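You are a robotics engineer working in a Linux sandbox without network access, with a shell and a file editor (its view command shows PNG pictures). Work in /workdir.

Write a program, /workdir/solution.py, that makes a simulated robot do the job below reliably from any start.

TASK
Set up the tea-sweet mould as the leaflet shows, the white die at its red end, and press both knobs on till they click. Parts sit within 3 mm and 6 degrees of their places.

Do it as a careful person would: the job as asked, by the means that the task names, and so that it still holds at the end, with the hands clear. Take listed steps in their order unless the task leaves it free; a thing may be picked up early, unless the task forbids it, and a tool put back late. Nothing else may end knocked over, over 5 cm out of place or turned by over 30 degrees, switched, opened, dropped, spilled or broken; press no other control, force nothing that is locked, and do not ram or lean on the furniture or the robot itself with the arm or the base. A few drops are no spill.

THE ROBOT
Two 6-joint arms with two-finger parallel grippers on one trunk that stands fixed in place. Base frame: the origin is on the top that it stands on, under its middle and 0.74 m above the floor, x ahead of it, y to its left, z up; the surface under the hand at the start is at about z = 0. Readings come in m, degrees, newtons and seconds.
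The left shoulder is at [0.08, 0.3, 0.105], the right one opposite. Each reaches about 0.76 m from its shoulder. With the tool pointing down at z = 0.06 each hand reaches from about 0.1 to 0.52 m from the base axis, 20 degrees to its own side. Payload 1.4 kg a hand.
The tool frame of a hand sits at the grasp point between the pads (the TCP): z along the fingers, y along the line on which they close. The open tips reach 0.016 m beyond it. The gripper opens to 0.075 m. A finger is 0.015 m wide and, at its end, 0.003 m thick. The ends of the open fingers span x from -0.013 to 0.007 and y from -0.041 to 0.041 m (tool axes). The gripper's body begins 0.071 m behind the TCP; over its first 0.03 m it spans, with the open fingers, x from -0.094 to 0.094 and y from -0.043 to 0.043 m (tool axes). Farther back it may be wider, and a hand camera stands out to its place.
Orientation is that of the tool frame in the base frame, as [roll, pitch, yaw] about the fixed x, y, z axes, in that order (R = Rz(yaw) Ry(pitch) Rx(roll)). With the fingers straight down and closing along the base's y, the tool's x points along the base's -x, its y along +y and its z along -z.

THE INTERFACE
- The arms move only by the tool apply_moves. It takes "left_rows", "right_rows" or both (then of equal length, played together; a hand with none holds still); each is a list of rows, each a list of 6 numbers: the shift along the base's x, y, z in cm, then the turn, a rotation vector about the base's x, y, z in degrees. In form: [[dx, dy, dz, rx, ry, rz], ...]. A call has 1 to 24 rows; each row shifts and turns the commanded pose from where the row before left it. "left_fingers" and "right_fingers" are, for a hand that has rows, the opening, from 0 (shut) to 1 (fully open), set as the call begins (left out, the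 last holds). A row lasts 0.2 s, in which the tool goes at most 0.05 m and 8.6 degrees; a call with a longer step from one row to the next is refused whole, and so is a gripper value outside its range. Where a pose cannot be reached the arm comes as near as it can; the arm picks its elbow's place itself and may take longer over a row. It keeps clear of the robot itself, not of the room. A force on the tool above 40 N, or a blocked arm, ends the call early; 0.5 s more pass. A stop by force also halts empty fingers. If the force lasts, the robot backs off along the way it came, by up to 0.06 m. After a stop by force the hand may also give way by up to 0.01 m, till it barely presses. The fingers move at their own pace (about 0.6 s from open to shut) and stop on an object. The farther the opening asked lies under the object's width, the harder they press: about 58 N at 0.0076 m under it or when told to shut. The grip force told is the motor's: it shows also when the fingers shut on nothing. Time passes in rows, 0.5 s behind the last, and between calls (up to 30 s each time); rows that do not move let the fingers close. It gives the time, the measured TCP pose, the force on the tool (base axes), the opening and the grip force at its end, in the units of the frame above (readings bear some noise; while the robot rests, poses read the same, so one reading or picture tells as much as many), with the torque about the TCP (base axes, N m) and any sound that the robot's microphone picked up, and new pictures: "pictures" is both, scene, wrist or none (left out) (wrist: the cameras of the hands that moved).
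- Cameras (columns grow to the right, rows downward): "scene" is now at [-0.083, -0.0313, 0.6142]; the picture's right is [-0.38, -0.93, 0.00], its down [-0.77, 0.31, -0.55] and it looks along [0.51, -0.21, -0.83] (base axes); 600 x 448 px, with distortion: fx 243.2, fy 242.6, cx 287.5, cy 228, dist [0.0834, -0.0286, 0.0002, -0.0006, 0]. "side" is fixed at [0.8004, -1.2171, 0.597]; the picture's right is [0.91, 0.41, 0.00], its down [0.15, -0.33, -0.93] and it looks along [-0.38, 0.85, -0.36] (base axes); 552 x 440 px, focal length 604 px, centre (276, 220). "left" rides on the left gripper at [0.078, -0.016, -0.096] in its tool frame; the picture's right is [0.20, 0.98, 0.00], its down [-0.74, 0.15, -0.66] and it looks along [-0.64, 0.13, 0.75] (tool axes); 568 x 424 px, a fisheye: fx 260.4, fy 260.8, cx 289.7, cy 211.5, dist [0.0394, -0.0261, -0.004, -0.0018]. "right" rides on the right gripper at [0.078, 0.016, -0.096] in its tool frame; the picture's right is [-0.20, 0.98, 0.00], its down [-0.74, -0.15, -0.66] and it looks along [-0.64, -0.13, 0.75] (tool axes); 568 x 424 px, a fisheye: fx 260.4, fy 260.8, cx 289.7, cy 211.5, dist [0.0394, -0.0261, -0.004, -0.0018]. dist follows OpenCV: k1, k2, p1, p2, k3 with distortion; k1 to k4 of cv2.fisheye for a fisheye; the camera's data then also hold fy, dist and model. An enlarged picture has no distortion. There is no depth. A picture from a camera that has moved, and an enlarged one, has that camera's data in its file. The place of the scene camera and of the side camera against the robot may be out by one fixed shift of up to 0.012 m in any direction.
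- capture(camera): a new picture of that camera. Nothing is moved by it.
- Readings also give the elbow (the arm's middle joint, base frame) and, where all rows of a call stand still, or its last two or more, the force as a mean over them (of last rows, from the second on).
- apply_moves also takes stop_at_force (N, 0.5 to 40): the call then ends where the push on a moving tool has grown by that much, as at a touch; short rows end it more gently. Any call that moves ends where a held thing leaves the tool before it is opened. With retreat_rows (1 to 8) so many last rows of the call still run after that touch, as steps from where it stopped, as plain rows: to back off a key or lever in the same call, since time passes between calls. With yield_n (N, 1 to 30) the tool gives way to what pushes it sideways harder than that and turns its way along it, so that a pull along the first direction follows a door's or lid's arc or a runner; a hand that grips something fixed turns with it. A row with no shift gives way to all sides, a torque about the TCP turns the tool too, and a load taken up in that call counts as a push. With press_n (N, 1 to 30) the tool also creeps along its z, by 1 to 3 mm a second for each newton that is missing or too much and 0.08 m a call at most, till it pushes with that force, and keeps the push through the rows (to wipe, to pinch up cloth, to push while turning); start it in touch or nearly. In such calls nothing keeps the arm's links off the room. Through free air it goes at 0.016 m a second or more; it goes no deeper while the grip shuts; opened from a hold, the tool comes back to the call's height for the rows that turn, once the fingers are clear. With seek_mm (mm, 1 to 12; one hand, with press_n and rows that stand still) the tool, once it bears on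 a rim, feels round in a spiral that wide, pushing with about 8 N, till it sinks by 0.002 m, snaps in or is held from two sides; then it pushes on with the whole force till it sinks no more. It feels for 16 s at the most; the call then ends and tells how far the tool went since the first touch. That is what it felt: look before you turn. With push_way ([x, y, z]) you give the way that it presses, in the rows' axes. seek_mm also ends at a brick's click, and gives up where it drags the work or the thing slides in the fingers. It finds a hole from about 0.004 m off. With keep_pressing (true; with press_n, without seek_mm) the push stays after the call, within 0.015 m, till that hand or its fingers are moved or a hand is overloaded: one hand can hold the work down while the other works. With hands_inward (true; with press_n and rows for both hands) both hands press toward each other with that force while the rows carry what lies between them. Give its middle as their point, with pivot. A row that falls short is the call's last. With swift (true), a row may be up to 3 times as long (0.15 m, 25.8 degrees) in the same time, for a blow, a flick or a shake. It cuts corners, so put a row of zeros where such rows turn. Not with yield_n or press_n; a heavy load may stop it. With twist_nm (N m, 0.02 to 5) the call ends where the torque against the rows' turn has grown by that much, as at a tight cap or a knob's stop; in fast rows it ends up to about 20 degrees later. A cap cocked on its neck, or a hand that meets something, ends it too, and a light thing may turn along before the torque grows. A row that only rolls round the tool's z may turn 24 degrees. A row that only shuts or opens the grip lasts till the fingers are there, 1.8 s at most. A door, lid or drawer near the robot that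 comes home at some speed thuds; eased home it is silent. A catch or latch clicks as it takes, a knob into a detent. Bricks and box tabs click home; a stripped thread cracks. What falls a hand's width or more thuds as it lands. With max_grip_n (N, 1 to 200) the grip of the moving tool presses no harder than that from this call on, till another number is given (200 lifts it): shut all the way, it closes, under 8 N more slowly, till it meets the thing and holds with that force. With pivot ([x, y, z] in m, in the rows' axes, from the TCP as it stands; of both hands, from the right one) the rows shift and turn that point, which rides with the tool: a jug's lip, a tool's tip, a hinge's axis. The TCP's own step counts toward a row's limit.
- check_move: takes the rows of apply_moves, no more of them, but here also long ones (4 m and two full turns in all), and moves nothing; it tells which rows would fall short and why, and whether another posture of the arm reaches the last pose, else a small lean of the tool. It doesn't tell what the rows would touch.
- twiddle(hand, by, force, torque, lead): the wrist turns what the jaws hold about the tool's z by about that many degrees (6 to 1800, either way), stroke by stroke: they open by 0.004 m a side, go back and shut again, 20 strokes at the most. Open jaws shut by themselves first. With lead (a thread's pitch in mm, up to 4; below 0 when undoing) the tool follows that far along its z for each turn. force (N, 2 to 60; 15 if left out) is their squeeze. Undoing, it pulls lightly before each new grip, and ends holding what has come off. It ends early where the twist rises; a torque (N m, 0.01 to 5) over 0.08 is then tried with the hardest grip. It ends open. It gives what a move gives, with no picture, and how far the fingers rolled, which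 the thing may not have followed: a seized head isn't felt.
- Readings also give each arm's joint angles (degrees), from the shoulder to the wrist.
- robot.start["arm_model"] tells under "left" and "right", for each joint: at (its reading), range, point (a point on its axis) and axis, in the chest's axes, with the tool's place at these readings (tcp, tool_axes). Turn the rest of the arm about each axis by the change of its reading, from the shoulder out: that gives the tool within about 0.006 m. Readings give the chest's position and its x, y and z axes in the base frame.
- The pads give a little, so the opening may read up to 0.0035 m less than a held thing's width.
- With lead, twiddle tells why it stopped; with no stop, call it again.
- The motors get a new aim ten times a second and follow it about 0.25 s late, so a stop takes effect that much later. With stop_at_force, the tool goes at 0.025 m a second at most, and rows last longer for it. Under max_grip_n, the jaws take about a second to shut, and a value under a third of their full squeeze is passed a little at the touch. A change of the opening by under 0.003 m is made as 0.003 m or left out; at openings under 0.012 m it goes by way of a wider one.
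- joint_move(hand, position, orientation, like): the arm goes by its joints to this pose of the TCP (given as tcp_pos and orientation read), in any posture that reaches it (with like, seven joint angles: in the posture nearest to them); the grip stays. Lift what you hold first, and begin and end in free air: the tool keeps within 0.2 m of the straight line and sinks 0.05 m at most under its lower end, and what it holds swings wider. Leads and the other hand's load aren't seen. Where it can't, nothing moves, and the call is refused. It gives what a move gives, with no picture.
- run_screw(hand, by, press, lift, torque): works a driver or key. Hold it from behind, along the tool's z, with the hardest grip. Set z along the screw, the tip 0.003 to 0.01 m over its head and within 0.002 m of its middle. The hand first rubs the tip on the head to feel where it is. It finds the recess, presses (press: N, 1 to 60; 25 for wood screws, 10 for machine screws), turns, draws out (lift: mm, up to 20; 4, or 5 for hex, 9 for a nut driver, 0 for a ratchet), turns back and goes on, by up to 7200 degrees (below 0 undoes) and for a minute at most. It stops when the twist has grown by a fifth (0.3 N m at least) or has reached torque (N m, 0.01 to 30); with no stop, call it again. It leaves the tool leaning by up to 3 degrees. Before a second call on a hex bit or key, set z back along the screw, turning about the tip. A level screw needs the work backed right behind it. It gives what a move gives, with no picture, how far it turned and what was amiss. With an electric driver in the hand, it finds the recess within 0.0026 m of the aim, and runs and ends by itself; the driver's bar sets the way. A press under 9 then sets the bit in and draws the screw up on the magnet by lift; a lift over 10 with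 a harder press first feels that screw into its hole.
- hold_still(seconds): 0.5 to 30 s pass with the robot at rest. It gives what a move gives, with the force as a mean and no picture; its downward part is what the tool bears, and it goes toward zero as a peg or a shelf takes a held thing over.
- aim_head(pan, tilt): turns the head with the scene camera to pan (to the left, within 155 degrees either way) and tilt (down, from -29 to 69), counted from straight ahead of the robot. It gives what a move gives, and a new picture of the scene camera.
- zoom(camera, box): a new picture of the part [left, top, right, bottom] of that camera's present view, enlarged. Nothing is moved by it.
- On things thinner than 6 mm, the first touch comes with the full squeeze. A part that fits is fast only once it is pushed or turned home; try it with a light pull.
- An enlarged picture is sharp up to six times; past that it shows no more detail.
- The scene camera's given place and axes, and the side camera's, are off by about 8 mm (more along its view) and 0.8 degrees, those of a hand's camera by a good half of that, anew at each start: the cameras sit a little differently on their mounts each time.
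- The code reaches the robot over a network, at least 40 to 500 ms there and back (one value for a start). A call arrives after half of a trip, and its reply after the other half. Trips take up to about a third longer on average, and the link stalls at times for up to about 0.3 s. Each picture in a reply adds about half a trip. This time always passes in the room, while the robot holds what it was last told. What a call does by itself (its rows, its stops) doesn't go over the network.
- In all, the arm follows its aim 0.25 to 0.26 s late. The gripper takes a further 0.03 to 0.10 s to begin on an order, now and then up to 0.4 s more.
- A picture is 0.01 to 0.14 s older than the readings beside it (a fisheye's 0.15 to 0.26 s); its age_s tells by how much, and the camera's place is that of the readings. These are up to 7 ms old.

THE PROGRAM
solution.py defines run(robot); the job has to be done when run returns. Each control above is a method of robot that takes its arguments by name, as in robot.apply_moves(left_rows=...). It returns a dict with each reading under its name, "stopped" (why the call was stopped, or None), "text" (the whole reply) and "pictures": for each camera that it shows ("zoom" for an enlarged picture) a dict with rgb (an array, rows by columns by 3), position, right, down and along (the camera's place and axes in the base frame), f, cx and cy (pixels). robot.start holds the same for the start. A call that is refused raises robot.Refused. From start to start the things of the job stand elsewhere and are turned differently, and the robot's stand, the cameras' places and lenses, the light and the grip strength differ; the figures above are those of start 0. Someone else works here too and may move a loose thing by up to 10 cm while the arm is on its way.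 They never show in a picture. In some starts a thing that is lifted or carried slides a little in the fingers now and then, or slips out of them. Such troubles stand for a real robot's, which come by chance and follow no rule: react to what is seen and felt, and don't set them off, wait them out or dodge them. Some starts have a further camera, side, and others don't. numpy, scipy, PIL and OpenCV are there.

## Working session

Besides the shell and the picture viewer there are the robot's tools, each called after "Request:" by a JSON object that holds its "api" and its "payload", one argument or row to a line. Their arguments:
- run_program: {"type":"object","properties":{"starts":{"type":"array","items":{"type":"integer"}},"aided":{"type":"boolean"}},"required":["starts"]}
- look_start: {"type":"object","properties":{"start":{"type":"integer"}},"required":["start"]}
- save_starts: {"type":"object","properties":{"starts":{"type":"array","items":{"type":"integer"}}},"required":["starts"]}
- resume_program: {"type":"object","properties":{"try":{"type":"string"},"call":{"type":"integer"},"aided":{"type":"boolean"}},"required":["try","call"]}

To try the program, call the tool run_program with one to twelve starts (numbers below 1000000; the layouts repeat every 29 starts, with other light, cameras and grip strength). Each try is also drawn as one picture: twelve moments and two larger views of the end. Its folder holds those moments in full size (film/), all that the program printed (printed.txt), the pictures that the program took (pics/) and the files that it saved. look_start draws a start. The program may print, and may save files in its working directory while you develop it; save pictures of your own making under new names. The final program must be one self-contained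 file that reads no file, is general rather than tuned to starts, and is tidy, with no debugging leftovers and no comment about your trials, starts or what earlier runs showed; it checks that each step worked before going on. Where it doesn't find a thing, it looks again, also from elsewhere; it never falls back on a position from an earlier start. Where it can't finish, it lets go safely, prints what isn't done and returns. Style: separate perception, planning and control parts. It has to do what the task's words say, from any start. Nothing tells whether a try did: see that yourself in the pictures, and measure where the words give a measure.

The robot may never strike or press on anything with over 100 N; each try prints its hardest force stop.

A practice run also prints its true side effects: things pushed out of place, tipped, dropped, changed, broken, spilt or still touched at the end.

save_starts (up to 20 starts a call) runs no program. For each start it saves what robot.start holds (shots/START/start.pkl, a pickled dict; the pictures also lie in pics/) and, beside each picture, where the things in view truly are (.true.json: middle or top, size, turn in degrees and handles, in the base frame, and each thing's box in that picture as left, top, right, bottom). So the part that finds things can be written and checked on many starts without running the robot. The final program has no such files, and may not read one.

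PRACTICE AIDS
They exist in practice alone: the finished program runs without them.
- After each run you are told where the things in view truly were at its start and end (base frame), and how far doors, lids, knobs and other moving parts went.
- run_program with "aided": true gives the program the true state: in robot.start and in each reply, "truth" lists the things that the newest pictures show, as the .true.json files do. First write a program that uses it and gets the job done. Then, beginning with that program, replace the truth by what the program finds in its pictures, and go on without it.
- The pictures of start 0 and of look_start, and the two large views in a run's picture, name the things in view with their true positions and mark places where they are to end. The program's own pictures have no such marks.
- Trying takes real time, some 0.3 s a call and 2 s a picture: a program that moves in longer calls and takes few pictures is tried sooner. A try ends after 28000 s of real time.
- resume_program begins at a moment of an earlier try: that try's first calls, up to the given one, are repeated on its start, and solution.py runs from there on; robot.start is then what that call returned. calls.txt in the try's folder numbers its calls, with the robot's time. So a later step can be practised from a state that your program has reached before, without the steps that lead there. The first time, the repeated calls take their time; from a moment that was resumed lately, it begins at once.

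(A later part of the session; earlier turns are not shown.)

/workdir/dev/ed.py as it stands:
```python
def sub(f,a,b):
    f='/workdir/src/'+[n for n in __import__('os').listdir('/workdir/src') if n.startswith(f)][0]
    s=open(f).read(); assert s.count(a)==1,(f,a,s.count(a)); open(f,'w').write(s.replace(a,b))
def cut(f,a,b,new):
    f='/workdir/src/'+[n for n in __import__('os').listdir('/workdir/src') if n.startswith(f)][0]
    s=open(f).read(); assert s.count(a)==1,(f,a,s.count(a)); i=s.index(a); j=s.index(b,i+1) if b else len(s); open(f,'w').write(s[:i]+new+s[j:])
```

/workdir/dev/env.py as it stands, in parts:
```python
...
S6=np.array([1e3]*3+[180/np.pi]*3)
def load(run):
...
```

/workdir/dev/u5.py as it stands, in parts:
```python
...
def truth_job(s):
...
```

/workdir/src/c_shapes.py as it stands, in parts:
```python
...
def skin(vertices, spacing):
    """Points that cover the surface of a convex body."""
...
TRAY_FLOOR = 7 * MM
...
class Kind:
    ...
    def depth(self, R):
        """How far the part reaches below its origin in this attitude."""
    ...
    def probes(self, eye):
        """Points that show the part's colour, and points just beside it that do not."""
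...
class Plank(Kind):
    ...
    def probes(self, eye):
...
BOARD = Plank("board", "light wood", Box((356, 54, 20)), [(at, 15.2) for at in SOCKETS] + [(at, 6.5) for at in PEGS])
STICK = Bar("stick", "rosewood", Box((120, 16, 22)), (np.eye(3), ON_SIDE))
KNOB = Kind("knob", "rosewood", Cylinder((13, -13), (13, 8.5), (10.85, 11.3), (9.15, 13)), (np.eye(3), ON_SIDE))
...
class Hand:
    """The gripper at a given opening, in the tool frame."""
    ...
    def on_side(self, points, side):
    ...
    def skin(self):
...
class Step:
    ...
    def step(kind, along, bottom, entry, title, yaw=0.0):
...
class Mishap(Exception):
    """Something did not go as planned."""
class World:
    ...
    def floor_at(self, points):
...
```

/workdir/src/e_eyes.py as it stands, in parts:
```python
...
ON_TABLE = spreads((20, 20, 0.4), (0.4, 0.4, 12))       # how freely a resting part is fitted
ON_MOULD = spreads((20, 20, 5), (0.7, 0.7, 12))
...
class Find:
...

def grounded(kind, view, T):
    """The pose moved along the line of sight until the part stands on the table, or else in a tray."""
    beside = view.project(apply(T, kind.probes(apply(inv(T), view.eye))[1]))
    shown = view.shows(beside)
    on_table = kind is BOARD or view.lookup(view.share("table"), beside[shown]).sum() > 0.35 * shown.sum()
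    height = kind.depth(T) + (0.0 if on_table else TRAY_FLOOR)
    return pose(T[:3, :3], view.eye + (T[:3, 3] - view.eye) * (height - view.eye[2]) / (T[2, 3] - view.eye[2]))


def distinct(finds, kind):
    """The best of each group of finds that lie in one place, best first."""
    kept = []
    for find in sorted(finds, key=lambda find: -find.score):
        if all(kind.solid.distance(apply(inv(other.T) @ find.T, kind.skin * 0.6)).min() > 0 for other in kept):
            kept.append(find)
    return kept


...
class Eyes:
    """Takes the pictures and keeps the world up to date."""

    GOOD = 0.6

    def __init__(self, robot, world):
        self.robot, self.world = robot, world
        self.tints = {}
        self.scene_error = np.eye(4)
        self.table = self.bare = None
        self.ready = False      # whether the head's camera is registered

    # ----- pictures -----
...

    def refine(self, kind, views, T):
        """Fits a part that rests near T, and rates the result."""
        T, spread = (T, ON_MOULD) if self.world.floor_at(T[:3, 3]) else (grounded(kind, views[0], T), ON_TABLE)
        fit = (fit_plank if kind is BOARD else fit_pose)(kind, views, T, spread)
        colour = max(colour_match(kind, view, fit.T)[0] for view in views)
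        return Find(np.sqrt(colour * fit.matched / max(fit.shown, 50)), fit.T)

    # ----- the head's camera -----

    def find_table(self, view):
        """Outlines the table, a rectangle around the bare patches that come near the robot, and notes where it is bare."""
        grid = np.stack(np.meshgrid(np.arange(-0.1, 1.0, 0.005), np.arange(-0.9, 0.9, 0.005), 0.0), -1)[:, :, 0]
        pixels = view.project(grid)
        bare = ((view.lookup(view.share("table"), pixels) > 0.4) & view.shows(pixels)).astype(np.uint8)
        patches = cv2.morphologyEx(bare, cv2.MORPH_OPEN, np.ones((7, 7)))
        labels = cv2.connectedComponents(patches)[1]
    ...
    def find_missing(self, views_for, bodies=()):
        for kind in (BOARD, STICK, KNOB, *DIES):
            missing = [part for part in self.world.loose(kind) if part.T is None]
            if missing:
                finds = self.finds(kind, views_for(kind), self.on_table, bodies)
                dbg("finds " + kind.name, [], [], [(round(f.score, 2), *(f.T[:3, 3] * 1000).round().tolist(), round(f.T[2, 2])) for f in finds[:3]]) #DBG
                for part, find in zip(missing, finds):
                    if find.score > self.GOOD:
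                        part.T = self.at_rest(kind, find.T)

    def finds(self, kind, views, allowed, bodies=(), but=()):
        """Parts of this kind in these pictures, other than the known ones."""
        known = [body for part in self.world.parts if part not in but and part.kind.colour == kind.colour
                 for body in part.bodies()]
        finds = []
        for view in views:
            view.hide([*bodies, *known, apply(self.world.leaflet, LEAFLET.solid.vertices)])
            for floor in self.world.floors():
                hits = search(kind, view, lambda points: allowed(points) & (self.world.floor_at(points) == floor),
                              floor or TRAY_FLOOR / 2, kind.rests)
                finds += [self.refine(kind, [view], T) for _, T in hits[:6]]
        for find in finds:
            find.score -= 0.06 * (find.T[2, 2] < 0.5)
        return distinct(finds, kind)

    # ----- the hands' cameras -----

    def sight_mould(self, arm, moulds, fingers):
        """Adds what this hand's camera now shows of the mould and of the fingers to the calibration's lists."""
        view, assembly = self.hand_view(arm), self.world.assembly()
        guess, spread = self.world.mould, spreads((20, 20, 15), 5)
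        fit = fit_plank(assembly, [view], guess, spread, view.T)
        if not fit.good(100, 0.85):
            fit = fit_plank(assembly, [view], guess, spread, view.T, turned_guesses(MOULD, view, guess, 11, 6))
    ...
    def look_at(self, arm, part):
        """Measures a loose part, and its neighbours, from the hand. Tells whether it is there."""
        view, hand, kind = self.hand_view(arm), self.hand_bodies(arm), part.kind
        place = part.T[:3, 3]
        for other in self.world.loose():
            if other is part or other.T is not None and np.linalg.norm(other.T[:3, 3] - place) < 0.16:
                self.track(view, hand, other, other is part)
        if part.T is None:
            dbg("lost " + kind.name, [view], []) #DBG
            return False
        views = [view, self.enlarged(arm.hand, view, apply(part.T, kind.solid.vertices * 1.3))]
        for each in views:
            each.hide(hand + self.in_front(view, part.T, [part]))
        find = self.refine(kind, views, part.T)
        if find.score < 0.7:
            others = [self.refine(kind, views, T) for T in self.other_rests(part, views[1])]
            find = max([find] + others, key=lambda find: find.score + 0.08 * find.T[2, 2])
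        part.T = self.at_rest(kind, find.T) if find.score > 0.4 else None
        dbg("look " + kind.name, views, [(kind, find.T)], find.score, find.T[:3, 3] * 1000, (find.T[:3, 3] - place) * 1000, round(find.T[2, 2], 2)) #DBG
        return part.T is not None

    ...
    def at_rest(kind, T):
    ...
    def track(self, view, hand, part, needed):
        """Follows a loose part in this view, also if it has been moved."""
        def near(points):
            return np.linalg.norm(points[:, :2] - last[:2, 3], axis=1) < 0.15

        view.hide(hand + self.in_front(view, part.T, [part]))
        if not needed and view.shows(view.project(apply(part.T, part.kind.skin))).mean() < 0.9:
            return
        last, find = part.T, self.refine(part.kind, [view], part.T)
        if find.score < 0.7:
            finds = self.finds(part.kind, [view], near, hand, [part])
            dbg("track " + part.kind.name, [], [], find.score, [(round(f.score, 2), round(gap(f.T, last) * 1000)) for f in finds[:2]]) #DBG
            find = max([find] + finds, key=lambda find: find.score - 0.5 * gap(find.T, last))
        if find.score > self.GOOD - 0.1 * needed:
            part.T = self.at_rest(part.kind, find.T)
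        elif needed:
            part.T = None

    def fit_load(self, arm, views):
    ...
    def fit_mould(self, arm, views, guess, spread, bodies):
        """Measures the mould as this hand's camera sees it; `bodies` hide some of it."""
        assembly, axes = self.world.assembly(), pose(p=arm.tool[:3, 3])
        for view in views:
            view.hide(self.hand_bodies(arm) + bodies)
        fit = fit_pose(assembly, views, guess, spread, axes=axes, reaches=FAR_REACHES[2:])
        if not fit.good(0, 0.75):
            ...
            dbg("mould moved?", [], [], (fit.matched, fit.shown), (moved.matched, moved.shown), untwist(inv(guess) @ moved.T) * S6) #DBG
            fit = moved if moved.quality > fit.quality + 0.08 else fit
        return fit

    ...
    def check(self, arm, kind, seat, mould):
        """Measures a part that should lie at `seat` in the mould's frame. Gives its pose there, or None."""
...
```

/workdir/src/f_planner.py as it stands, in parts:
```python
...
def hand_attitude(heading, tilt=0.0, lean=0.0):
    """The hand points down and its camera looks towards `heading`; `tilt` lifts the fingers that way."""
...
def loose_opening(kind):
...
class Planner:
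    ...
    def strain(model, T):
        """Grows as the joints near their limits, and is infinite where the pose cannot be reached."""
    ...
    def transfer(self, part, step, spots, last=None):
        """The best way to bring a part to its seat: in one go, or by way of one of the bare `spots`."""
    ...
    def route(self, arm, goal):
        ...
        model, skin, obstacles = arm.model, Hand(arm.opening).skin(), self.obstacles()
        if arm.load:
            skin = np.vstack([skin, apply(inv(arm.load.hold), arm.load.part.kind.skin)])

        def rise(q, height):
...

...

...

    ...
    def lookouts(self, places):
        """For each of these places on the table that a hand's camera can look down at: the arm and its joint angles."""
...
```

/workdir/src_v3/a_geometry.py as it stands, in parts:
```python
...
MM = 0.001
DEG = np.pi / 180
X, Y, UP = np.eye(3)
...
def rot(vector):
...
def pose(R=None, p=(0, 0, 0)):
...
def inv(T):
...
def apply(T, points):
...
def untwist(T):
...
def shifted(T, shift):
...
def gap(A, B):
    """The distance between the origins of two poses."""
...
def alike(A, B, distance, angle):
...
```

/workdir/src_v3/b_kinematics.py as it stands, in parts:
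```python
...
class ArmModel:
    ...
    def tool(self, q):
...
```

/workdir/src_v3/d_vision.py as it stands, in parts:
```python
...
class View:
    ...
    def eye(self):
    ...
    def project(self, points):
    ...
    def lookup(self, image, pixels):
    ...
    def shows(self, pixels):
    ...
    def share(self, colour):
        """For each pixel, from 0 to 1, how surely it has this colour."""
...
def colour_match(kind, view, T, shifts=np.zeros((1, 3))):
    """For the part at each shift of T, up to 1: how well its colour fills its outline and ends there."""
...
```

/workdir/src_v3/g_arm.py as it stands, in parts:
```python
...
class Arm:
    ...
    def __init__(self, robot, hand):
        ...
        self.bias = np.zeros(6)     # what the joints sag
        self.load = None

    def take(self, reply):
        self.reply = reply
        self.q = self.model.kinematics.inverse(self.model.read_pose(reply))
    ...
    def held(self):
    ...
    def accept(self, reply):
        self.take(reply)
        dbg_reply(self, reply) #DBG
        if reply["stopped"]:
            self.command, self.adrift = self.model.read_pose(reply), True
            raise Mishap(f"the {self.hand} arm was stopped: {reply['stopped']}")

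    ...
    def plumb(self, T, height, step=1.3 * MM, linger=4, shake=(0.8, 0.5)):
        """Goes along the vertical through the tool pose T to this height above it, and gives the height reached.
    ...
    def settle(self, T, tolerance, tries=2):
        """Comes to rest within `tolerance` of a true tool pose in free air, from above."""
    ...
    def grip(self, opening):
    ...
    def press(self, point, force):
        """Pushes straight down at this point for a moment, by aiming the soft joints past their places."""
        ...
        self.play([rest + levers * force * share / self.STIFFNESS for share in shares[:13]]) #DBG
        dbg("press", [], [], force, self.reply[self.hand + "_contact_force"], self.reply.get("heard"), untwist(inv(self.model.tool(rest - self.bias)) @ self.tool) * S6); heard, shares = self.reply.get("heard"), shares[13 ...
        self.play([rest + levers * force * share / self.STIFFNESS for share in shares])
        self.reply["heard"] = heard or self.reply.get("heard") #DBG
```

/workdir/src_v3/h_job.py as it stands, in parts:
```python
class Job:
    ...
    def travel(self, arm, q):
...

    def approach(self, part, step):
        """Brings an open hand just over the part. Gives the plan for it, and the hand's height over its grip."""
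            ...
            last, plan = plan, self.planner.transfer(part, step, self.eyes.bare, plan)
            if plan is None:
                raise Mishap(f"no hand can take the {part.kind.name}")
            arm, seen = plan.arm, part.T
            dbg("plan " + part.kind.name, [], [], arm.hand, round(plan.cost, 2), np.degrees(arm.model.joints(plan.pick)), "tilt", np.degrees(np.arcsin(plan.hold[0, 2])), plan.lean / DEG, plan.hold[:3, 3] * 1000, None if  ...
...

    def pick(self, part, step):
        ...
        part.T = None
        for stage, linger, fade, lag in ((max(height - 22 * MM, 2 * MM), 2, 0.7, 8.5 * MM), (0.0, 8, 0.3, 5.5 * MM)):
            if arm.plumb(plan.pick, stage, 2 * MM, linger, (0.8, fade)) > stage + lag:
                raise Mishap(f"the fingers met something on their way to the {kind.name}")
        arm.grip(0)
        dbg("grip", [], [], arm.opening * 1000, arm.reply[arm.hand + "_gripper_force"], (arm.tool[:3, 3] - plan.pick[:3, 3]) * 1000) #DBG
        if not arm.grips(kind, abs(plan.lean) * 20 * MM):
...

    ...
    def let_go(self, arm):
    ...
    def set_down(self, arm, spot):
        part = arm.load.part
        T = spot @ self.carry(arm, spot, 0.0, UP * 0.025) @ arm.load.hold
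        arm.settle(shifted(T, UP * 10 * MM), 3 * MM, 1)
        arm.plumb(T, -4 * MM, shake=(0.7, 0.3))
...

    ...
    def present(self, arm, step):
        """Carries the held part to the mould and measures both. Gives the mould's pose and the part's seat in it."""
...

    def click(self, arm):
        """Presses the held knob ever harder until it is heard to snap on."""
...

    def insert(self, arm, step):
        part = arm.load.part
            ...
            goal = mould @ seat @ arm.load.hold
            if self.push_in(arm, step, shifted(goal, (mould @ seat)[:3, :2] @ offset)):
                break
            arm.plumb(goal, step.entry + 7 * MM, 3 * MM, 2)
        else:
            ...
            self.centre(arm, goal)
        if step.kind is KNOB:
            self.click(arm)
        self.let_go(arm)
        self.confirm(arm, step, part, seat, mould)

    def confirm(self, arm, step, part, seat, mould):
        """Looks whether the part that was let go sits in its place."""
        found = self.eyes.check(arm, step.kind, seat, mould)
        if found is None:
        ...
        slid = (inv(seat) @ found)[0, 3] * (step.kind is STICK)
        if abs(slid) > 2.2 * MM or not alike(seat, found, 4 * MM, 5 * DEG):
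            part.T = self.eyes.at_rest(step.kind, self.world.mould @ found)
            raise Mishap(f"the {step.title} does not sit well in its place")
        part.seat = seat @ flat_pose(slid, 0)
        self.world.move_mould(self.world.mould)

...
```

```bash
cd /workdir; grep -H "press:\|check knob" runs/01[45]*/dbg.txt | cut -c6-190; cat dev/looks.py
```

```text
015_start116/dbg.txt:[581 1484s] press: 18 [-1.5, -1.4, 17.3] snap [ 1.48  1.32  3.05 -0.04  0.4  -0.19]
015_start116/dbg.txt:[587 1493s] check knob: (175, 180) (169, 206) [ 1.22  0.61 -0.86 -0.77 -0.23  0.  ] [0.84]
015_start116/dbg.txt:[611 1552s] press: 18 [1.5, -0.1, 17.0] None [ 1.   -0.53  0.73 -0.09  0.1   0.1 ]
015_start116/dbg.txt:[613 1557s] press: 26 [1.5, 1.0, 21.8] snap [ 1.79  0.01  3.49 -0.09  0.39  0.1 ]
015_start116/dbg.txt:[619 1566s] check knob: (166, 180) (421, 453) [ 1.    0.2  -1.11 -0.18 -0.57  0.05] [0.8]
015_start121/dbg.txt:[351 708s] press: 18 [0.6, 1.6, 17.7] snap [ 1.04  1.74  3.94 -0.12  0.3  -0.09]
015_start121/dbg.txt:[357 716s] check knob: (162, 180) (179, 187) [ 1.02  0.63 -0.28 -0.73 -0.06 -0.02] [0.82]
015_start121/dbg.txt:[377 760s] press: 18 [0.6, -0.3, 16.6] None [ 1.27  0.65  1.37 -0.02  0.2  -0.1 ]
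015_start121/dbg.txt:[379 766s] press: 26 [0.1, 0.0, 21.7] snap [ 2.56  0.67  3.71  0.06  0.5  -0.19]
015_start121/dbg.txt:[385 774s] check knob: (172, 180) (559, 592) [ 0.81  0.37 -0.99 -0.34 -0.58  0.01] [0.75]
015_start125/dbg.txt:[322 737s] press: 18 [-0.2, -0.8, 16.4] snap [ 0.88 -0.2   2.12 -0.02  0.21 -0.1 ]
015_start125/dbg.txt:[328 745s] check knob: (170, 180) (557, 607) [ 1.   -0.16 -1.34  0.3  -0.5   0.01] [0.82]
015_start125/dbg.txt:[349 797s] press: 18 [-0.3, 0.2, 16.4] snap [ 4.73 -1.26  1.81  0.2   1.29  0.09]
015_start125/dbg.txt:[355 806s] check knob: (164, 180) (113, 124) [ 0.73 -0.37 -0.14  0.24 -0.26 -0.03] [0.92]
015_start126/dbg.txt:[357 739s] press: 18 [-1.1, -1.4, 13.8] None [-4.5  -0.32  3.4  -0.06 -1.3   0.01]
015_start126/dbg.txt:[359 745s] press: 26 [-0.3, 1.0, 22.0] None [-6.24  0.18  4.08 -0.25 -1.33 -0.33]
015_start126/dbg.txt:[361 750s] press: 33 [-0.5, -0.9, 27.4] snap [-10.88   0.55   7.65  -0.63  -1.66  -0.66]
015_start126/dbg.txt:[367 758s] check knob: (170, 180) (466, 473) [ 0.05 -0.43 -0.73 -0.78 -0.56 -0.02] [0.91]
015_start126/dbg.txt:[390 812s] press: 18 [1.0, -0.7, 15.6] None [ 0.81  0.22  0.95 -0.18  0.18  0.2 ]
015_start126/dbg.txt:[392 817s] press: 26 [0.1, 0.3, 21.7] snap [ 1.56  0.6   3.11 -0.3   0.57  0.21]
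015_start126/dbg.txt:[398 825s] check knob: (175, 180) (611, 640) [ 0.55  0.3  -1.06 -0.29 -0.38  0.03] [0.7]
015_start131/dbg.txt:[371 736s] press: 18 [0.6, 1.5, 16.8] snap [ 0.85  0.68  3.17 -0.1   0.4  -0.1 ]
015_start131/dbg.txt:[377 744s] check knob: (160, 180) (175, 196) [ 1.02  0.2  -0.47 -0.48 -0.27 -0.04] [0.83]
015_start131/dbg.txt:[397 789s] press: 18 [-0.3, 1.0, 14.4] snap [ 0.88 -0.37  1.84 -0.05  0.4   0.2 ]
015_start131/dbg.txt:[403 797s] check knob: (173, 180) (373, 394) [ 0.82  0.15 -0.98 -0.25 -0.68  0.  ] [0.79]
015_start137/dbg.txt:[335 739s] press: 18 [0.2, 1.1, 17.0] None [ 0.7  -0.36  1.21  0.1   0.09 -0.  ]
015_start137/dbg.txt:[337 744s] press: 26 [-0.1, -1.0, 23.2] snap [ 1.32 -0.44  2.89  0.22  0.58 -0.1 ]
015_start137/dbg.txt:[343 753s] check knob: (169, 180) (521, 603) [ 0.96 -0.43 -1.64  0.24 -0.67 -0.05] [0.81]
015_start137/dbg.txt:[364 804s] press: 18 [1.2, -0.4, 15.0] snap [ 4.63  0.4   2.42 -0.03  1.19 -0.05]
015_start137/dbg.txt:[370 813s] check knob: (158, 180) (90, 114) [ 0.97 -0.66 -0.01  0.28 -0.27  0.03] [0.91]
"""Collects the hand-camera looks at untouched parts from runs, with calibrated camera poses and the truth."""
exec(open('/workdir/dev/env.py').read())
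import re,os
from lay import things
KINDS={k.name:k for k in (STICK,KNOB,BOARD,*DIES)}
def kind_of(n): return STICK if 'stick' in n else KNOB if 'wooden knob' in n else BOARD if 'six-hole' in n else DIES[DIE_ORDER.index(n.split()[0])] if 'flower die' in n else None
def true_pose(t):
    k=kind_of(t['name']); return flat_pose(*t['centre'],t['yaw']*DEG+np.pi/2*(k is STICK))@flat_pose(0,0,-.00065*isinstance(k,Die))
def models(run,L):
    DATA=pickle.load(open('dev/cal.pkl','rb')); s=int(run.split('start')[1])%29; t=[t for t in things(s) if 'mould base' in t['name']][0]; out={}
    for hand in ('right','left'):
        if (run,hand) in DATA:
            d=DATA[run,hand]; m=out[hand]=ArmModel(L[0][2],hand)
            M=calibrate(m,[Sighting(*x) for x in d['moulds']],[Sighting(*x) for x in d['fingers']],flat_pose(*t['centre'][:2],0,t['yaw']*DEG),np.array([.0004,.0004,.3*DEG]))
    return out
def views_at(run,L,ms,n,tints):
    hand=L[n-1][1]['camera']; m=ms[hand]; last=[r for _,_,r in L[:n+1] if 'right_tcp_pos' in r][-1]; q=m.kinematics.inverse(m.read_pose(last))
    v=View(with_rgb(run,0,L[n-1][2])['pictures'][hand],m.camera(q)); z=View(with_rgb(run,0,L[n][2])['pictures']['zoom'],v.T)
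    bodies=[apply(m.tool(q),b) for b in Hand(last[hand+'_gripper_width']).bodies()]
    v.hide(bodies); z.hide(bodies); z.table=tints[hand]=v.balance(tints.get(hand)); return [v,z],m.tool(q),hand
def looks(run,only=None):
    L=read_log(run); ms=models(run,L); s=int(run.split('start')[1])%29; tints={}
    for l in open(f'runs/{run}/dbg.txt'):
        g=re.match(r'\[(\d+) \S+\] look ([a-z ]+): (\S+) \[(.*?)\]',l)
        if not g or only and not re.search(only,g[2]): continue
        k=KINDS[g[2]]; p=np.array(g[4].split(),float)/1000; n=int(g[1])
        c=sorted([true_pose(t) for t in things(s) if kind_of(t['name']) is k],key=lambda T:np.linalg.norm(T[:3,3]-p))
        if np.linalg.norm(c[0][:2,3]-p[:2])<.03 and float(g[3])>.45: yield (n,k,c[0],*views_at(run,L,ms,n,tints))
```

```bash
cd /workdir/dev; cat > e42.py <<'EOF'
from ed import *
cut('e_','def grounded(kind, view, T):','def distinct','''def groundings(kind, view, T):
    """The pose moved along the line of sight until the part stands on the table and in a tray, the likelier first."""
    beside = apply(T, kind.probes(apply(inv(T), view.eye))[1])
    pixels = view.project(beside)
    weights = np.exp(-beside[:, 2] / (10 * MM)) * view.shows(pixels)
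    on_table = view.lookup(view.share("table"), pixels) @ weights > 0.35 * weights.sum()
    floors = [0.0] if kind is BOARD else [0.0, TRAY_FLOOR] if on_table else [TRAY_FLOOR, 0.0]
    ray = (T[:3, 3] - view.eye) / (T[2, 3] - view.eye[2])
    return [pose(T[:3, :3], view.eye + ray * (floor + kind.depth(T) - view.eye[2])) for floor in floors]


def rated(kind, views, T, spread):
    fit = (fit_plank if kind is BOARD else fit_pose)(kind, views, T, spread)
    colour = max(colour_match(kind, view, fit.T)[0] for view in views)
    return Find(np.sqrt(colour * fit.matched / max(fit.shown, 50)), fit.T)


''')
cut('e_','''        T, spread = (T, ON_MOULD) if''','''    # ----- the head's camera''','''        if self.world.floor_at(T[:3, 3]):
            return rated(kind, views, T, ON_MOULD)
        likely, *others = groundings(kind, views[0], T)
        find = rated(kind, views, likely, ON_TABLE)
        if others and find.score < self.SURE and gap(T, views[0].T) < self.CLOSE:
            other = rated(kind, views, others[0], ON_TABLE)
            find = other if other.score > find.score + 0.07 else find
        return find

''')
sub('e_','''    GOOD = 0.6
''','''    GOOD, SURE = 0.6, 0.85      # scores of finds
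    CLOSE = 0.25                # from this near, a part's size tells how far off it is
''')
sub('e_','''        self.ready = False      # whether the head's camera is registered
''','''        self.decoys = []        # kinds and poses that did not stand up to a closer look
        self.ready = False      # whether the head's camera is registered
''')
cut('e_','''                finds += [self.refine(kind, [view], T) for _, T in hits[:6]]''','''    # ----- the hands' cameras''','''                for _, T in hits[:6]:
                    find = self.refine(kind, [view], T)
                    find.score -= (find.T[2, 2] < 0.5) * (0.07 if gap(T, view.T) < self.CLOSE else 0.15)
                    find.score -= 0.12 * sum(decoy is kind and gap(place, find.T) < 0.03 for decoy, place in self.decoys)
                    finds.append(find)
        return distinct([find for find in finds if self.on_table(find.T[None, :3, 3])[0]], kind)

    def doubt(self, part, T):
        """Forgets a part's place, and trusts finds there less from now on."""
        self.decoys.append((part.kind, T))
        part.T = None

''')
sub('e_','''        if find.score < 0.7:
            others = [self.refine''','''        if find.score < self.SURE:
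            others = [self.refine''')
sub('e_','''        part.T = self.at_rest(kind, find.T) if find.score > 0.4 else None
''','''        part.T = self.at_rest(kind, find.T)
        if find.score < 0.4:
            self.doubt(part, part.T)
''')
sub('e_','''        elif needed:
            part.T = None
''','''        elif needed:
            self.doubt(part, last)
''')
sub('e_','''            fit = moved if moved.quality > fit.quality + 0.08 else fit''','''            fit = moved if moved.matched > 80 and moved.quality > fit.quality + 0.08 else fit''')
# sounds
sub('g_','''        self.load = None

    def take''','''        self.load = None
        self.snapped = False        # whether the load was heard to snap on, and not to pop off since

    def take''')
sub('g_','''        self.take(reply)
        dbg_reply''','''        self.take(reply)
        heard = str(reply.get("heard"))
        self.snapped = heard.rfind("snap") > heard.rfind("pop") or self.snapped and "pop" not in heard
        dbg_reply''')
sub('g_','''untwist(inv(self.model.tool(rest - self.bias)) @ self.tool) * S6); heard, shares = self.reply.get("heard"), shares[13:] #DBG''','''untwist(inv(self.model.tool(rest - self.bias)) @ self.tool) * S6); shares = shares[13:] #DBG''')
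sub('g_','''        self.reply["heard"] = heard or self.reply.get("heard") #DBG
''','')
cut('h_','    def click(self, arm):','    def insert','''    def click(self, arm, point):
        """Presses on this point of the knob ever harder until it is heard to snap on."""
        for force in self.PRESSES:
            if not arm.snapped:
                arm.press(point, force)

    def thumb(self, arm, goal):
        """Presses with the shut fingertips on the top of a knob that stands on its peg at `goal`."""
        tip = apply(arm.tool, (0, 0, Hand.TIP[:, 2].max()))
        top = apply(goal, UP * (KNOB.depth(goal) + 4 * MM))
        T = shifted(arm.tool, top - tip + UP * (tip[2] - apply(arm.tool, Hand.TIP)[:, 2].min()))
        arm.grip(0)
        arm.settle(shifted(T, UP * 8 * MM), 1.5 * MM)
        arm.plumb(T, -4 * MM, shake=(0.7, 0.3))
        self.click(arm, top)
        arm.plumb(arm.tool, 0.05, 4 * MM, 0, (0.7, 0.7))
        arm.grip(loose_opening(KNOB))

''')
sub('h_','''        if step.kind is KNOB:
            self.click(arm)
        self.let_go(arm)
''','''        if step.kind is KNOB:
            self.click(arm, arm.held[:3, 3])
        self.let_go(arm)
        if step.kind is KNOB and not arm.snapped:
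            self.thumb(arm, mould @ seat)
''')
sub('h_','''        part = arm.load.part
        mould, seat = self.present(arm, step)
''','''        part, arm.snapped = arm.load.part, False
        mould, seat = self.present(arm, step)
''')
sub('h_','''(mould @ seat)[:3, :2] @ offset)):
                break''','''(mould @ seat)[:3, :2] @ offset)) or arm.snapped:
                break''')
sub('h_','''        if abs(slid) > 2.2 * MM or not alike(seat, found, 4 * MM, 5 * DEG):
''','''        if abs(slid) > 2.2 * MM or not alike(seat, found, 4 * MM, 5 * DEG) or step.kind is KNOB and not arm.snapped:
''')
cut('h_','''        for stage, linger, fade, lag in''','''        arm.grip(0)
        dbg("grip"''','''        for stage, linger, fade in ((max(height - 22 * MM, 2 * MM), 2, 0.7), (0.0, 8, 0.3)):
            lag = arm.plumb(plan.pick, stage, 2 * MM, linger, (0.8, fade)) - stage
            if lag > (8.5 if stage else 3) * MM:
                lag = arm.plumb(plan.pick, stage - 3 * MM, 3 * MM, 8, (1.0, 0.5)) - stage
                dbg("second descent", [], [], stage * 1000, lag * 1000) #DBG
            if lag > (8.5 if stage else 5) * MM:
                raise Mishap(f"the fingers met something on their way to the {kind.name}")
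''')
sub('h_','''            if plan is None:
                raise Mishap(f"no hand can take the {part.kind.name}")
''','''            if plan is None:
                plan = self.plan_from_above(part, step)
''')
sub('h_','''    def approach(self, part, step):''','''    def plan_from_above(self, part, step):
        """Takes a closer look at a part that seems impossible to take, and plans again."""
        for arm, q in self.planner.lookouts([part.T[:3, 3] * (1, 1, 0)]):
            self.travel(arm, q)
            self.look_at(arm, part)
        plan = self.planner.transfer(part, step, self.eyes.bare)
        if plan is None:
            self.eyes.doubt(part, part.T)
            raise Mishap(f"no hand can take the {part.kind.name}")
        return plan

    def approach(self, part, step):''')
sub('h_','''            if arm.load:
                self.set_down(arm, self.planner.lay_by''','''            if arm.load:
                arm.plumb(arm.tool, 0.04, 3 * MM, 0)
                self.set_down(arm, self.planner.lay_by''')
EOF
python e42.py; cd ..; cat dev/x2.py dev/u5.py
```

```text
exec(open('/workdir/dev/u5.py').read().split("if __name__")[0])
for s in sys.argv[1:]:
    j=truth_job(s); arm=j.arms[0]
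    if s==sys.argv[1]: print(np.degrees(arm.model.kinematics.limits).T)
    for p in j.world.loose(STICK):
        if p.T is None: continue
        res=[]; floor=p.T[2,3]-.011; op=16*MM+18*MM; skin_=Hand(op).skin(); obs=j.planner.obstacles(p)
        for place,tilt,lean,turn in itertools.product((19,27,45,-32,-45),range(-70,56,8),range(-48,49,12),(0,1)):
            R=rot(X*lean*DEG)@hand_attitude(0,tilt*DEG)
            tips=np.vstack([Hand(op).on_side(Hand.TIP,sd) for sd in(-1,1)])
            low=max(9.5*MM-abs(np.sin(lean*DEG))*op/2,3.2*MM)
            h=low-.011-(tips@R[2]).min()
            T=p.T@STICK.turns[turn]@pose(R,(place*MM-10*MM*R[0,2],-10*MM*R[1,2],h))
            pts=apply(T,skin_)
            if pts[-len(Hand.BODY_SKIN):,2].min()<floor+.01 or pts[:,2].min()<floor+.003: continue
            # reach margin: how far the stick could be moved outward
            out=unit((p.T[:3,3]-arm.model.foot)*(1,1,0)); m=None
            for d in np.arange(-.1,.15,.01):
                if np.isfinite(max(j.planner.strain(arm.model,shifted(T,out*d+UP*z)) for z in(0,.02))): m=d
            if m is not None and j.planner.clearance(pts,obs)>.0015: res.append((round(m*1000),place,tilt,lean,turn,np.degrees(arm.model.joints(shifted(T,out*min(m,0))))[3:].round()))
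        print(s,p.T[:2,3],round(yaw_of(p.T)/DEG))
        for L in (0,12,24,36,48):
            r=sorted([r for r in res if abs(r[3])==L],key=lambda r:(-r[0],abs(r[2])))
            print('   lean',L,r[:1],[x for x in r if abs(x[2])<=32][:1])
exec(open('/workdir/dev/env.py').read())
from lay import things
class Fake:
    def __init__(s,st): s.start=st
def truth_job(s):
    st=pickle.load(open(f'shots/{s}/start.pkl','rb')); j=Job(Fake(st)); w=j.world
    for t in things(s):
        n=t['name']; T=flat_pose(*t['centre'],t['yaw']*DEG)
        if 'base' in n: w.mould=levelled(T)
        elif 'leaflet' in n: w.leaflet=levelled(T)@flat_pose(0,-.0965)
        elif 'tray' not in n:
            k=STICK if 'stick' in n else KNOB if 'knob' in n else BOARD if 'board' in n else DIES[DIE_ORDER.index(n.split()[0])]
            free=[p for p in w.loose(k) if p.T is None]
            if free: free[0].T=T@flat_pose(0,0,0,np.pi/2*(k is STICK))
    if w.leaflet is None: w.leaflet=w.mould@flat_pose(0,.22)
    return j
if __name__=='__main__':
  spots=np.array([(x,y,0) for x in np.arange(.1,.22,.01) for y in np.arange(-.2,.1,.01)]+[(x,y,0) for x in np.arange(.2,.4,.01) for y in np.arange(-.62,-.55,.01)])
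  for s in sys.argv[1:]:
    j=truth_job(s); t0=time.time(); out=[len(j.planner.viewpoints(a)) for a in j.arms]
    for step in j.steps:
        ps=[p for p in j.world.loose(step.kind) if p.T is not None]
        if not ps: out.append('?'); continue
        p=min(ps,key=lambda p:gap(p.T,j.world.mould@step.seat)); txt=''
        for _ in range(3):
            pl=j.planner.transfer(p,step,spots)
            if pl is None: txt+=f'NONE{p.T[:2,3]}'; break
            txt+=f"{pl.arm.hand[0]}{np.degrees(np.arcsin(pl.hold[0,2])):.0f}{f"L{pl.lean/DEG:.0f}" if abs(pl.lean)>.01 else ""}({pl.cost:.0f})"
            if pl.spot is None: break
            p.T=pl.spot; txt+='>'
        out.append(txt); p.seat=step.seat; j.world.move_mould(j.world.mould)
    print(s,*out,f'{time.time()-t0:.0f}s')
```

```bash
cd /workdir/dev; cat > e43.py <<'EOF'
from ed import *
cut('h_','''        found = self.eyes.check(arm, step.kind, seat, mould)''','''        part.seat = seat @''','''        found = seat if arm.snapped else self.eyes.check(arm, step.kind, seat, mould)
        if found is None:
            raise Mishap(f"the {step.title} is not in its place")
        slid, _, proud = (inv(seat) @ found)[:3, 3] * (step.kind is STICK, 0, step.kind is KNOB)
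        if abs(slid) > 2.2 * MM or proud > 0.5 * MM or not alike(seat, found, 4 * MM, 5 * DEG):
            part.T = self.eyes.at_rest(step.kind, self.world.mould @ found)
            raise Mishap(f"the {step.title} does not sit well in its place")
''')
EOF
python e43.py; cd ..; cat > dev/y4.py <<'EOF'
exec(open('/workdir/dev/u5.py').read().split("if __name__")[0])
j=truth_job(4); arm=j.arms[0]; m=arm.model; k=m.kinematics
print(np.degrees(k.limits).T, k.shoulder, abs(k.links), k.foot, k.wrist_in_tool)
for op in (0,.03,.05):
  sk=Hand(op).skin(); tips=np.vstack([Hand(op).on_side(Hand.TIP,sd) for sd in(-1,1)])
  for pitch in (40,50,55,60,65,70,75):
    row=[]
    for roll in (0,30,45,60,75,90,105,115):
        R=rot(-Y*pitch*DEG)@hand_attitude(roll*DEG)
        z=-(tips@R[2]).min()+.004; body=(Hand.BODY_SKIN@R[2]).min()+z; allz=(sk@R[2]).min()+z
        best=0
        for r in np.arange(.55,.85,.005):
            T=pose(R,m.foot+(r,0,z))
            if np.isfinite(j.planner.strain(m,T)) and np.isfinite(j.planner.strain(m,shifted(T,UP*.025))): best=r+(tips@R[0]).max()
        row.append(f'{best*1000:.0f}/{body*1000:.0f}/{allz*1000:.0f}')
    print(op,pitch,*row)
EOF
python dev/y4.py
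```

```text
[[-148.    -88.     25.78  -88.      2.   -118.  ]
 [ 173.    118.    175.     88.    178.    118.  ]] (0.105+0.020000942381124733j) [0.26 0.25 0.07] [ 0.06 -0.3   0.  ] [-0.04 -0.   -0.17]
0 40 640/24/4 645/24/4 655/31/4 659/39/4 668/36/4 677/35/4 694/22/4 699/14/4
0 50 686/-2/-2 691/-1/-1 696/7/4 700/19/4 710/21/4 719/20/4 730/4/4 736/-5/-5
0 55 706/-15/-15 707/-14/-14 711/-6/-6 721/8/4 725/13/4 735/12/4 741/-5/-5 746/-15/-15
0 60 722/-27/-27 727/-27/-27 732/-18/-18 736/-3/-3 741/5/4 750/4/4 756/-14/-14 762/-25/-25
0 65 742/-40/-40 742/-39/-39 747/-30/-30 752/-15/-15 756/-3/-3 761/-4/-4 766/-23/-23 772/-33/-33
0 70 752/-52/-52 757/-51/-51 757/-41/-41 762/-26/-26 766/-10/-10 771/-12/-12 772/-32/-32 777/-39/-39
0 75 767/-63/-63 767/-63/-63 767/-53/-53 772/-37/-37 771/-18/-18 776/-19/-19 777/-37/-37 782/-45/-45
0.03 40 640/24/4 651/29/4 658/38/4 669/47/4 679/45/4 689/45/4 700/31/4 705/23/4
0.03 50 686/-2/-2 691/4/4 698/15/4 709/29/4 714/32/4 724/31/4 734/15/4 739/5/1
0.03 55 706/-15/-15 711/-8/-8 717/3/3 723/19/4 734/25/4 738/24/4 749/6/4 754/-4/-6
0.03 60 722/-27/-27 731/-20/-20 732/-8/-8 743/8/4 748/18/4 753/17/4 763/-2/-3 768/-13/-14
0.03 65 742/-40/-40 745/-32/-32 751/-20/-20 752/-3/-3 757/11/4 767/10/4 772/-10/-10 777/-21/-21
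0.03 70 752/-52/-52 760/-44/-44 761/-31/-31 766/-14/-14 771/3/3 776/2/2 776/-18/-18 782/-27/-27
0.03 75 767/-63/-63 769/-56/-56 770/-43/-43 775/-24/-24 775/-4/-4 780/-5/-5 780/-23/-23 785/-32/-32
0.05 40 640/24/4 655/32/4 663/42/4 676/53/4 682/52/4 696/51/4 707/37/4 712/29/4
0.05 50 686/-2/-2 694/8/4 702/20/4 709/36/4 720/39/4 730/39/4 741/22/4 745/12/1
0.05 55 706/-15/-15 714/-4/-4 722/9/4 728/26/4 739/33/4 744/33/4 754/14/4 759/4/-6
0.05 60 722/-27/-27 733/-16/-16 736/-2/-2 742/15/4 753/26/4 758/26/4 763/7/-3 768/-5/-14
0.05 65 742/-40/-40 747/-28/-28 749/-14/-14 756/5/4 761/19/4 766/19/4 777/-1/-10 776/-12/-21
0.05 70 752/-52/-52 761/-39/-39 763/-25/-25 769/-6/-6 775/12/4 774/12/3 780/-9/-17 785/-18/-26
0.05 75 767/-63/-63 770/-51/-51 772/-36/-36 777/-16/-16 778/5/-2 783/5/-3 788/-14/-21 788/-23/-31
```

```bash
cd /workdir; python dev/x2.py 18 4; python dev/u5.py 22 18 4; grep -H "plan stick\|grip:\|set down" runs/015_start125/dbg.txt runs/015_start137/dbg.txt | grep -v die | cut -c6-200 | awk 'NR<=12 || /137/' | head -26; python - <<'EOF'
import json,glob
for s in (18,4):
    print([t for t in json.load(open(f'/workdir/shots/{s}/pics/000_scene.true.json'))['things'] if 'tray' in t['name'] or 'stick' in t['name']])
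EOF
python mont.py v/a.jpg 2 1 shots/18/pics/000_scene.png shots/4/pics/000_scene.png
```

```text
[[-148.    -88.     25.76  -88.      2.   -118.  ]
 [ 173.    118.    175.     88.    178.    118.  ]]
18 [ 0.62 -0.36] 135
   lean 0 [(70, -45, 42, 0, 1, array([ 31., 121.,  40.]))] [(10, -32, 26, 0, 1, array([ 60., 108.,  41.]))]
   lean 12 [(60, 19, 42, 12, 1, array([ 22., 109.,  39.]))] [(20, -45, 18, 12, 1, array([52., 93., 41.]))]
   lean 24 [(120, -45, 34, 24, 1, array([14., 96., 46.]))] [(90, -45, 26, 24, 1, array([24., 89., 44.]))]
   lean 36 [(120, -45, 26, 36, 1, array([ 9., 79., 48.]))] [(120, -45, 26, 36, 1, array([ 9., 79., 48.]))]
   lean 48 [(140, -45, 26, 48, 1, array([-8., 70., 53.]))] [(140, -45, 26, 48, 1, array([-8., 70., 53.]))]
18 [ 0.76 -0.27] 153
   lean 0 [(-40, -45, 42, 0, 1, array([ 44., 113.,  28.]))] []
   lean 12 [(-50, -45, 34, 12, 1, array([42., 99., 33.]))] [(-80, -45, 26, 12, 1, array([51., 93., 32.]))]
   lean 24 [(-20, -45, 34, 24, 1, array([36., 88., 37.]))] [(-50, -45, 26, 24, 1, array([44., 83., 35.]))]
   lean 36 [(10, -45, 34, 36, 1, array([25., 79., 42.]))] [(-20, -45, 26, 36, 1, array([37., 72., 39.]))]
   lean 48 [(0, -45, 26, 48, 1, array([25., 63., 46.]))] [(0, -45, 26, 48, 1, array([25., 63., 46.]))]
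4 [ 0.63 -0.35] 135
   lean 0 [(60, -45, 42, 0, 1, array([ 34., 121.,  42.]))] [(0, -32, 26, 0, 1, array([ 64., 108.,  42.]))]
   lean 12 [(70, -45, 34, 12, 1, array([ 30., 106.,  45.]))] [(40, -45, 26, 12, 1, array([ 42., 100.,  44.]))]
   lean 24 [(110, -45, 34, 24, 1, array([15., 98., 47.]))] [(80, -45, 26, 24, 1, array([25., 90., 46.]))]
   lean 36 [(90, -45, 18, 36, 1, array([20., 73., 46.]))] [(90, -45, 18, 36, 1, array([20., 73., 46.]))]
   lean 48 [(120, -45, 18, 48, 1, array([ 3., 64., 51.]))] [(120, -45, 18, 48, 1, array([ 3., 64., 51.]))]
4 [ 0.81 -0.3 ] -63
   lean 0 [] []
   lean 12 [] []
   lean 24 [(-90, 45, -30, -24, 1, array([  46.,  114., -103.]))] [(-90, 45, -30, -24, 1, array([  46.,  114., -103.]))]
   lean 36 [(-50, 45, -22, -36, 1, array([  35.,  102., -104.]))] [(-50, 45, -22, -36, 1, array([  35.,  102., -104.]))]
   lean 48 [(-20, 45, -6, -48, 1, array([  26.,   79., -105.]))] [(-20, 45, -6, -48, 1, array([  26.,   79., -105.]))]
22 10 10 r10(3) r0(2) l10(2) l10(2) l20(2) r-12(3) l30(3) r30(3) r10(1) r20(2) r10(2) 6s
18 10 10 r30(5) NONE[ 0.76 -0.27] r10(2) r10(2) l30(3) r10(1) r20(2) r10(2) r10(2) r10(2) r30(3) 7s
4 10 10 r30(4) NONE[ 0.81 -0.3 ] r10(2) r10(2) r20(2) r10(1) r10(2) r10(2) r10(2) r10(2) r20(2) 8s
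015_start125/dbg.txt:[45 100s] plan stick: right 4.69 [  1.13  55.63  45.22  60.34 109.1   47.15] tilt 30.0 0.0 [-50.     0.    15.86] None
015_start125/dbg.txt:[51 116s] plan stick: right 4.2 [  1.12  56.21  44.21  60.87 109.19  47.41] tilt 30.0 0.0 [-50.     0.    15.86] None
015_start125/dbg.txt:[59 135s] grip: 15.0 55.9 [-1.07  1.05 -3.71]
015_start125/dbg.txt:[74 169s] plan stick: right 6.94 [  3.11  53.3   54.22  40.04 108.84  51.52] tilt 38.0 13.0 [-38.16  -1.77  14.98] [ 0.32 -0.5   0.01]
015_start125/dbg.txt:[78 178s] plan stick: right 6.36 [  3.03  52.83  55.17  39.48 108.72  51.32] tilt 38.0 13.0 [-38.16  -1.77  14.98] [ 0.32 -0.5   0.01]
015_start125/dbg.txt:[85 196s] grip: 15.2 56.2 [ 0.46 -0.62  1.34]
015_start125/dbg.txt:[88 211s] set down: [ 316.69 -506.67   10.54] [1.2, -1.1, 2.3]
015_start125/dbg.txt:[91 217s] plan stick: right 2.88 [-38.14   8.44 118.18  45.5   87.17   2.25] tilt 10.0 0.0 [-46.74   0.    15.47] None
015_start125/dbg.txt:[95 222s] plan stick: right 2.3 [-37.65   8.2  118.4   45.53  87.3    3.05] tilt 10.0 0.0 [-46.74   0.    15.47] None
015_start125/dbg.txt:[102 239s] grip: 14.9 56.4 [ 0.22 -0.51 -0.39]
015_start125/dbg.txt:[127 296s] grip: 26.6 56.2 [ 0.4  -0.67  1.91]
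015_start125/dbg.txt:[154 360s] grip: 26.6 55.7 [0.14 1.21 1.72]
015_start137/dbg.txt:[43 87s] plan stick: right 4.37 [  1.68  53.77  48.95  57.69 110.01  39.53] tilt 30.0 0.0 [-50.     0.    15.86] None
015_start137/dbg.txt:[49 102s] plan stick: right 3.86 [  1.73  54.45  47.74  58.31 110.1   39.8 ] tilt 30.0 0.0 [-50.     0.    15.86] None
015_start137/dbg.txt:[57 120s] grip: 14.8 55.4 [-0.95  1.03 -3.73]
015_start137/dbg.txt:[75 158s] plan stick: right 6.45 [  1.77  58.71  41.76  51.59 102.22  44.07] tilt 30.0 13.0 [-37.    -1.95  15.41] [ 0.3  -0.49  0.01]
015_start137/dbg.txt:[79 165s] plan stick: right 5.85 [  1.56  58.7   41.89  51.41 102.08  43.81] tilt 30.0 13.0 [-37.    -1.95  15.41] [ 0.3  -0.49  0.01]
015_start137/dbg.txt:[87 183s] grip: 14.8 54.9 [1.22 0.52 2.06]
015_start137/dbg.txt:[90 198s] set down: [ 295.94 -490.7    10.28] [-0.4, 0.2, 2.2]
015_start137/dbg.txt:[93 204s] plan stick: right 2.97 [-38.31   3.08 124.44  44.86  88.78  -3.27] tilt 10.0 0.0 [-46.74   0.    15.47] None
015_start137/dbg.txt:[97 209s] plan stick: right 2.4 [-37.37   2.7  124.75  44.96  89.07  -1.62] tilt 10.0 0.0 [-46.74   0.    15.47] None
015_start137/dbg.txt:[104 225s] grip: 14.8 54.9 [ 0.64 -0.19  1.71]
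015_start137/dbg.txt:[128 278s] grip: 26.5 54.9 [-0.13  0.62  1.09]
015_start137/dbg.txt:[153 334s] grip: 26.5 54.5 [-0.23 -0.06  1.76]
015_start137/dbg.txt:[178 389s] grip: 26.5 54.7 [0.19 0.15 0.61]
015_start137/dbg.txt:[216 479s] grip: 26.5 55.5 [-0.49  0.3   1.09]
[{'name': 'rest stick', 'centre': [0.761, -0.271, 0.011], 'size': [0.016, 0.12, 0.022], 'yaw': 63.0, 'tilt': 0, 'foot_top_z': [0.0, 0.022], 'box': [325, 147, 338, 169]}, {'name': 'rest stick', 'centre': [0.62, -0.36, 0.018], 'size': [0.016, 0.12, 0.022], 'yaw': 45.0, 'tilt': 0, 'foot_top_z': [0.007, 0.029], 'box': [354, 175, 367, 189]}, {'name': 'fittings tray', 'centre': [0.613, -0.367, 0.006], 'size': [0.16, 0.2, 0.011], 'yaw': -45.0, 'tilt': 0, 'foot_top_z': [0.0, 0.011], 'box': [331, 160, 388, 209]}, {'name': 'die tray', 'centre': [0.198, 0.071, 0.006], 'size': [0.15, 0.2, 0.011], 'yaw': -45.0, 'tilt': 0, 'foot_top_z': [0.0, 0.011], 'box': [191, 262, 295, 362]}]
[{'name': 'rest stick', 'centre': [0.814, -0.297, 0.011], 'size': [0.016, 0.12, 0.022], 'yaw': -153.0, 'tilt': 0, 'foot_top_z': [0.0, 0.022], 'box': [344, 102, 375, 121]}, {'name': 'rest stick', 'centre': [0.629, -0.346, 0.018], 'size': [0.016, 0.12, 0.022], 'yaw': 45.0, 'tilt': 0, 'foot_top_z': [0.007, 0.029], 'box': [373, 140, 395, 157]}, {'name': 'fittings tray', 'centre': [0.622, -0.354, 0.006], 'size': [0.16, 0.2, 0.011], 'yaw': -45.0, 'tilt': 0, 'foot_top_z': [0.0, 0.011], 'box': [347, 122, 418, 178]}, {'name': 'die tray', 'centre': [0.18, 0.056, 0.006], 'size': [0.15, 0.2, 0.011], 'yaw': -44.0, 'tilt': 0, 'foot_top_z': [0.0, 0.011], 'box': [203, 238, 314, 343]}]
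```

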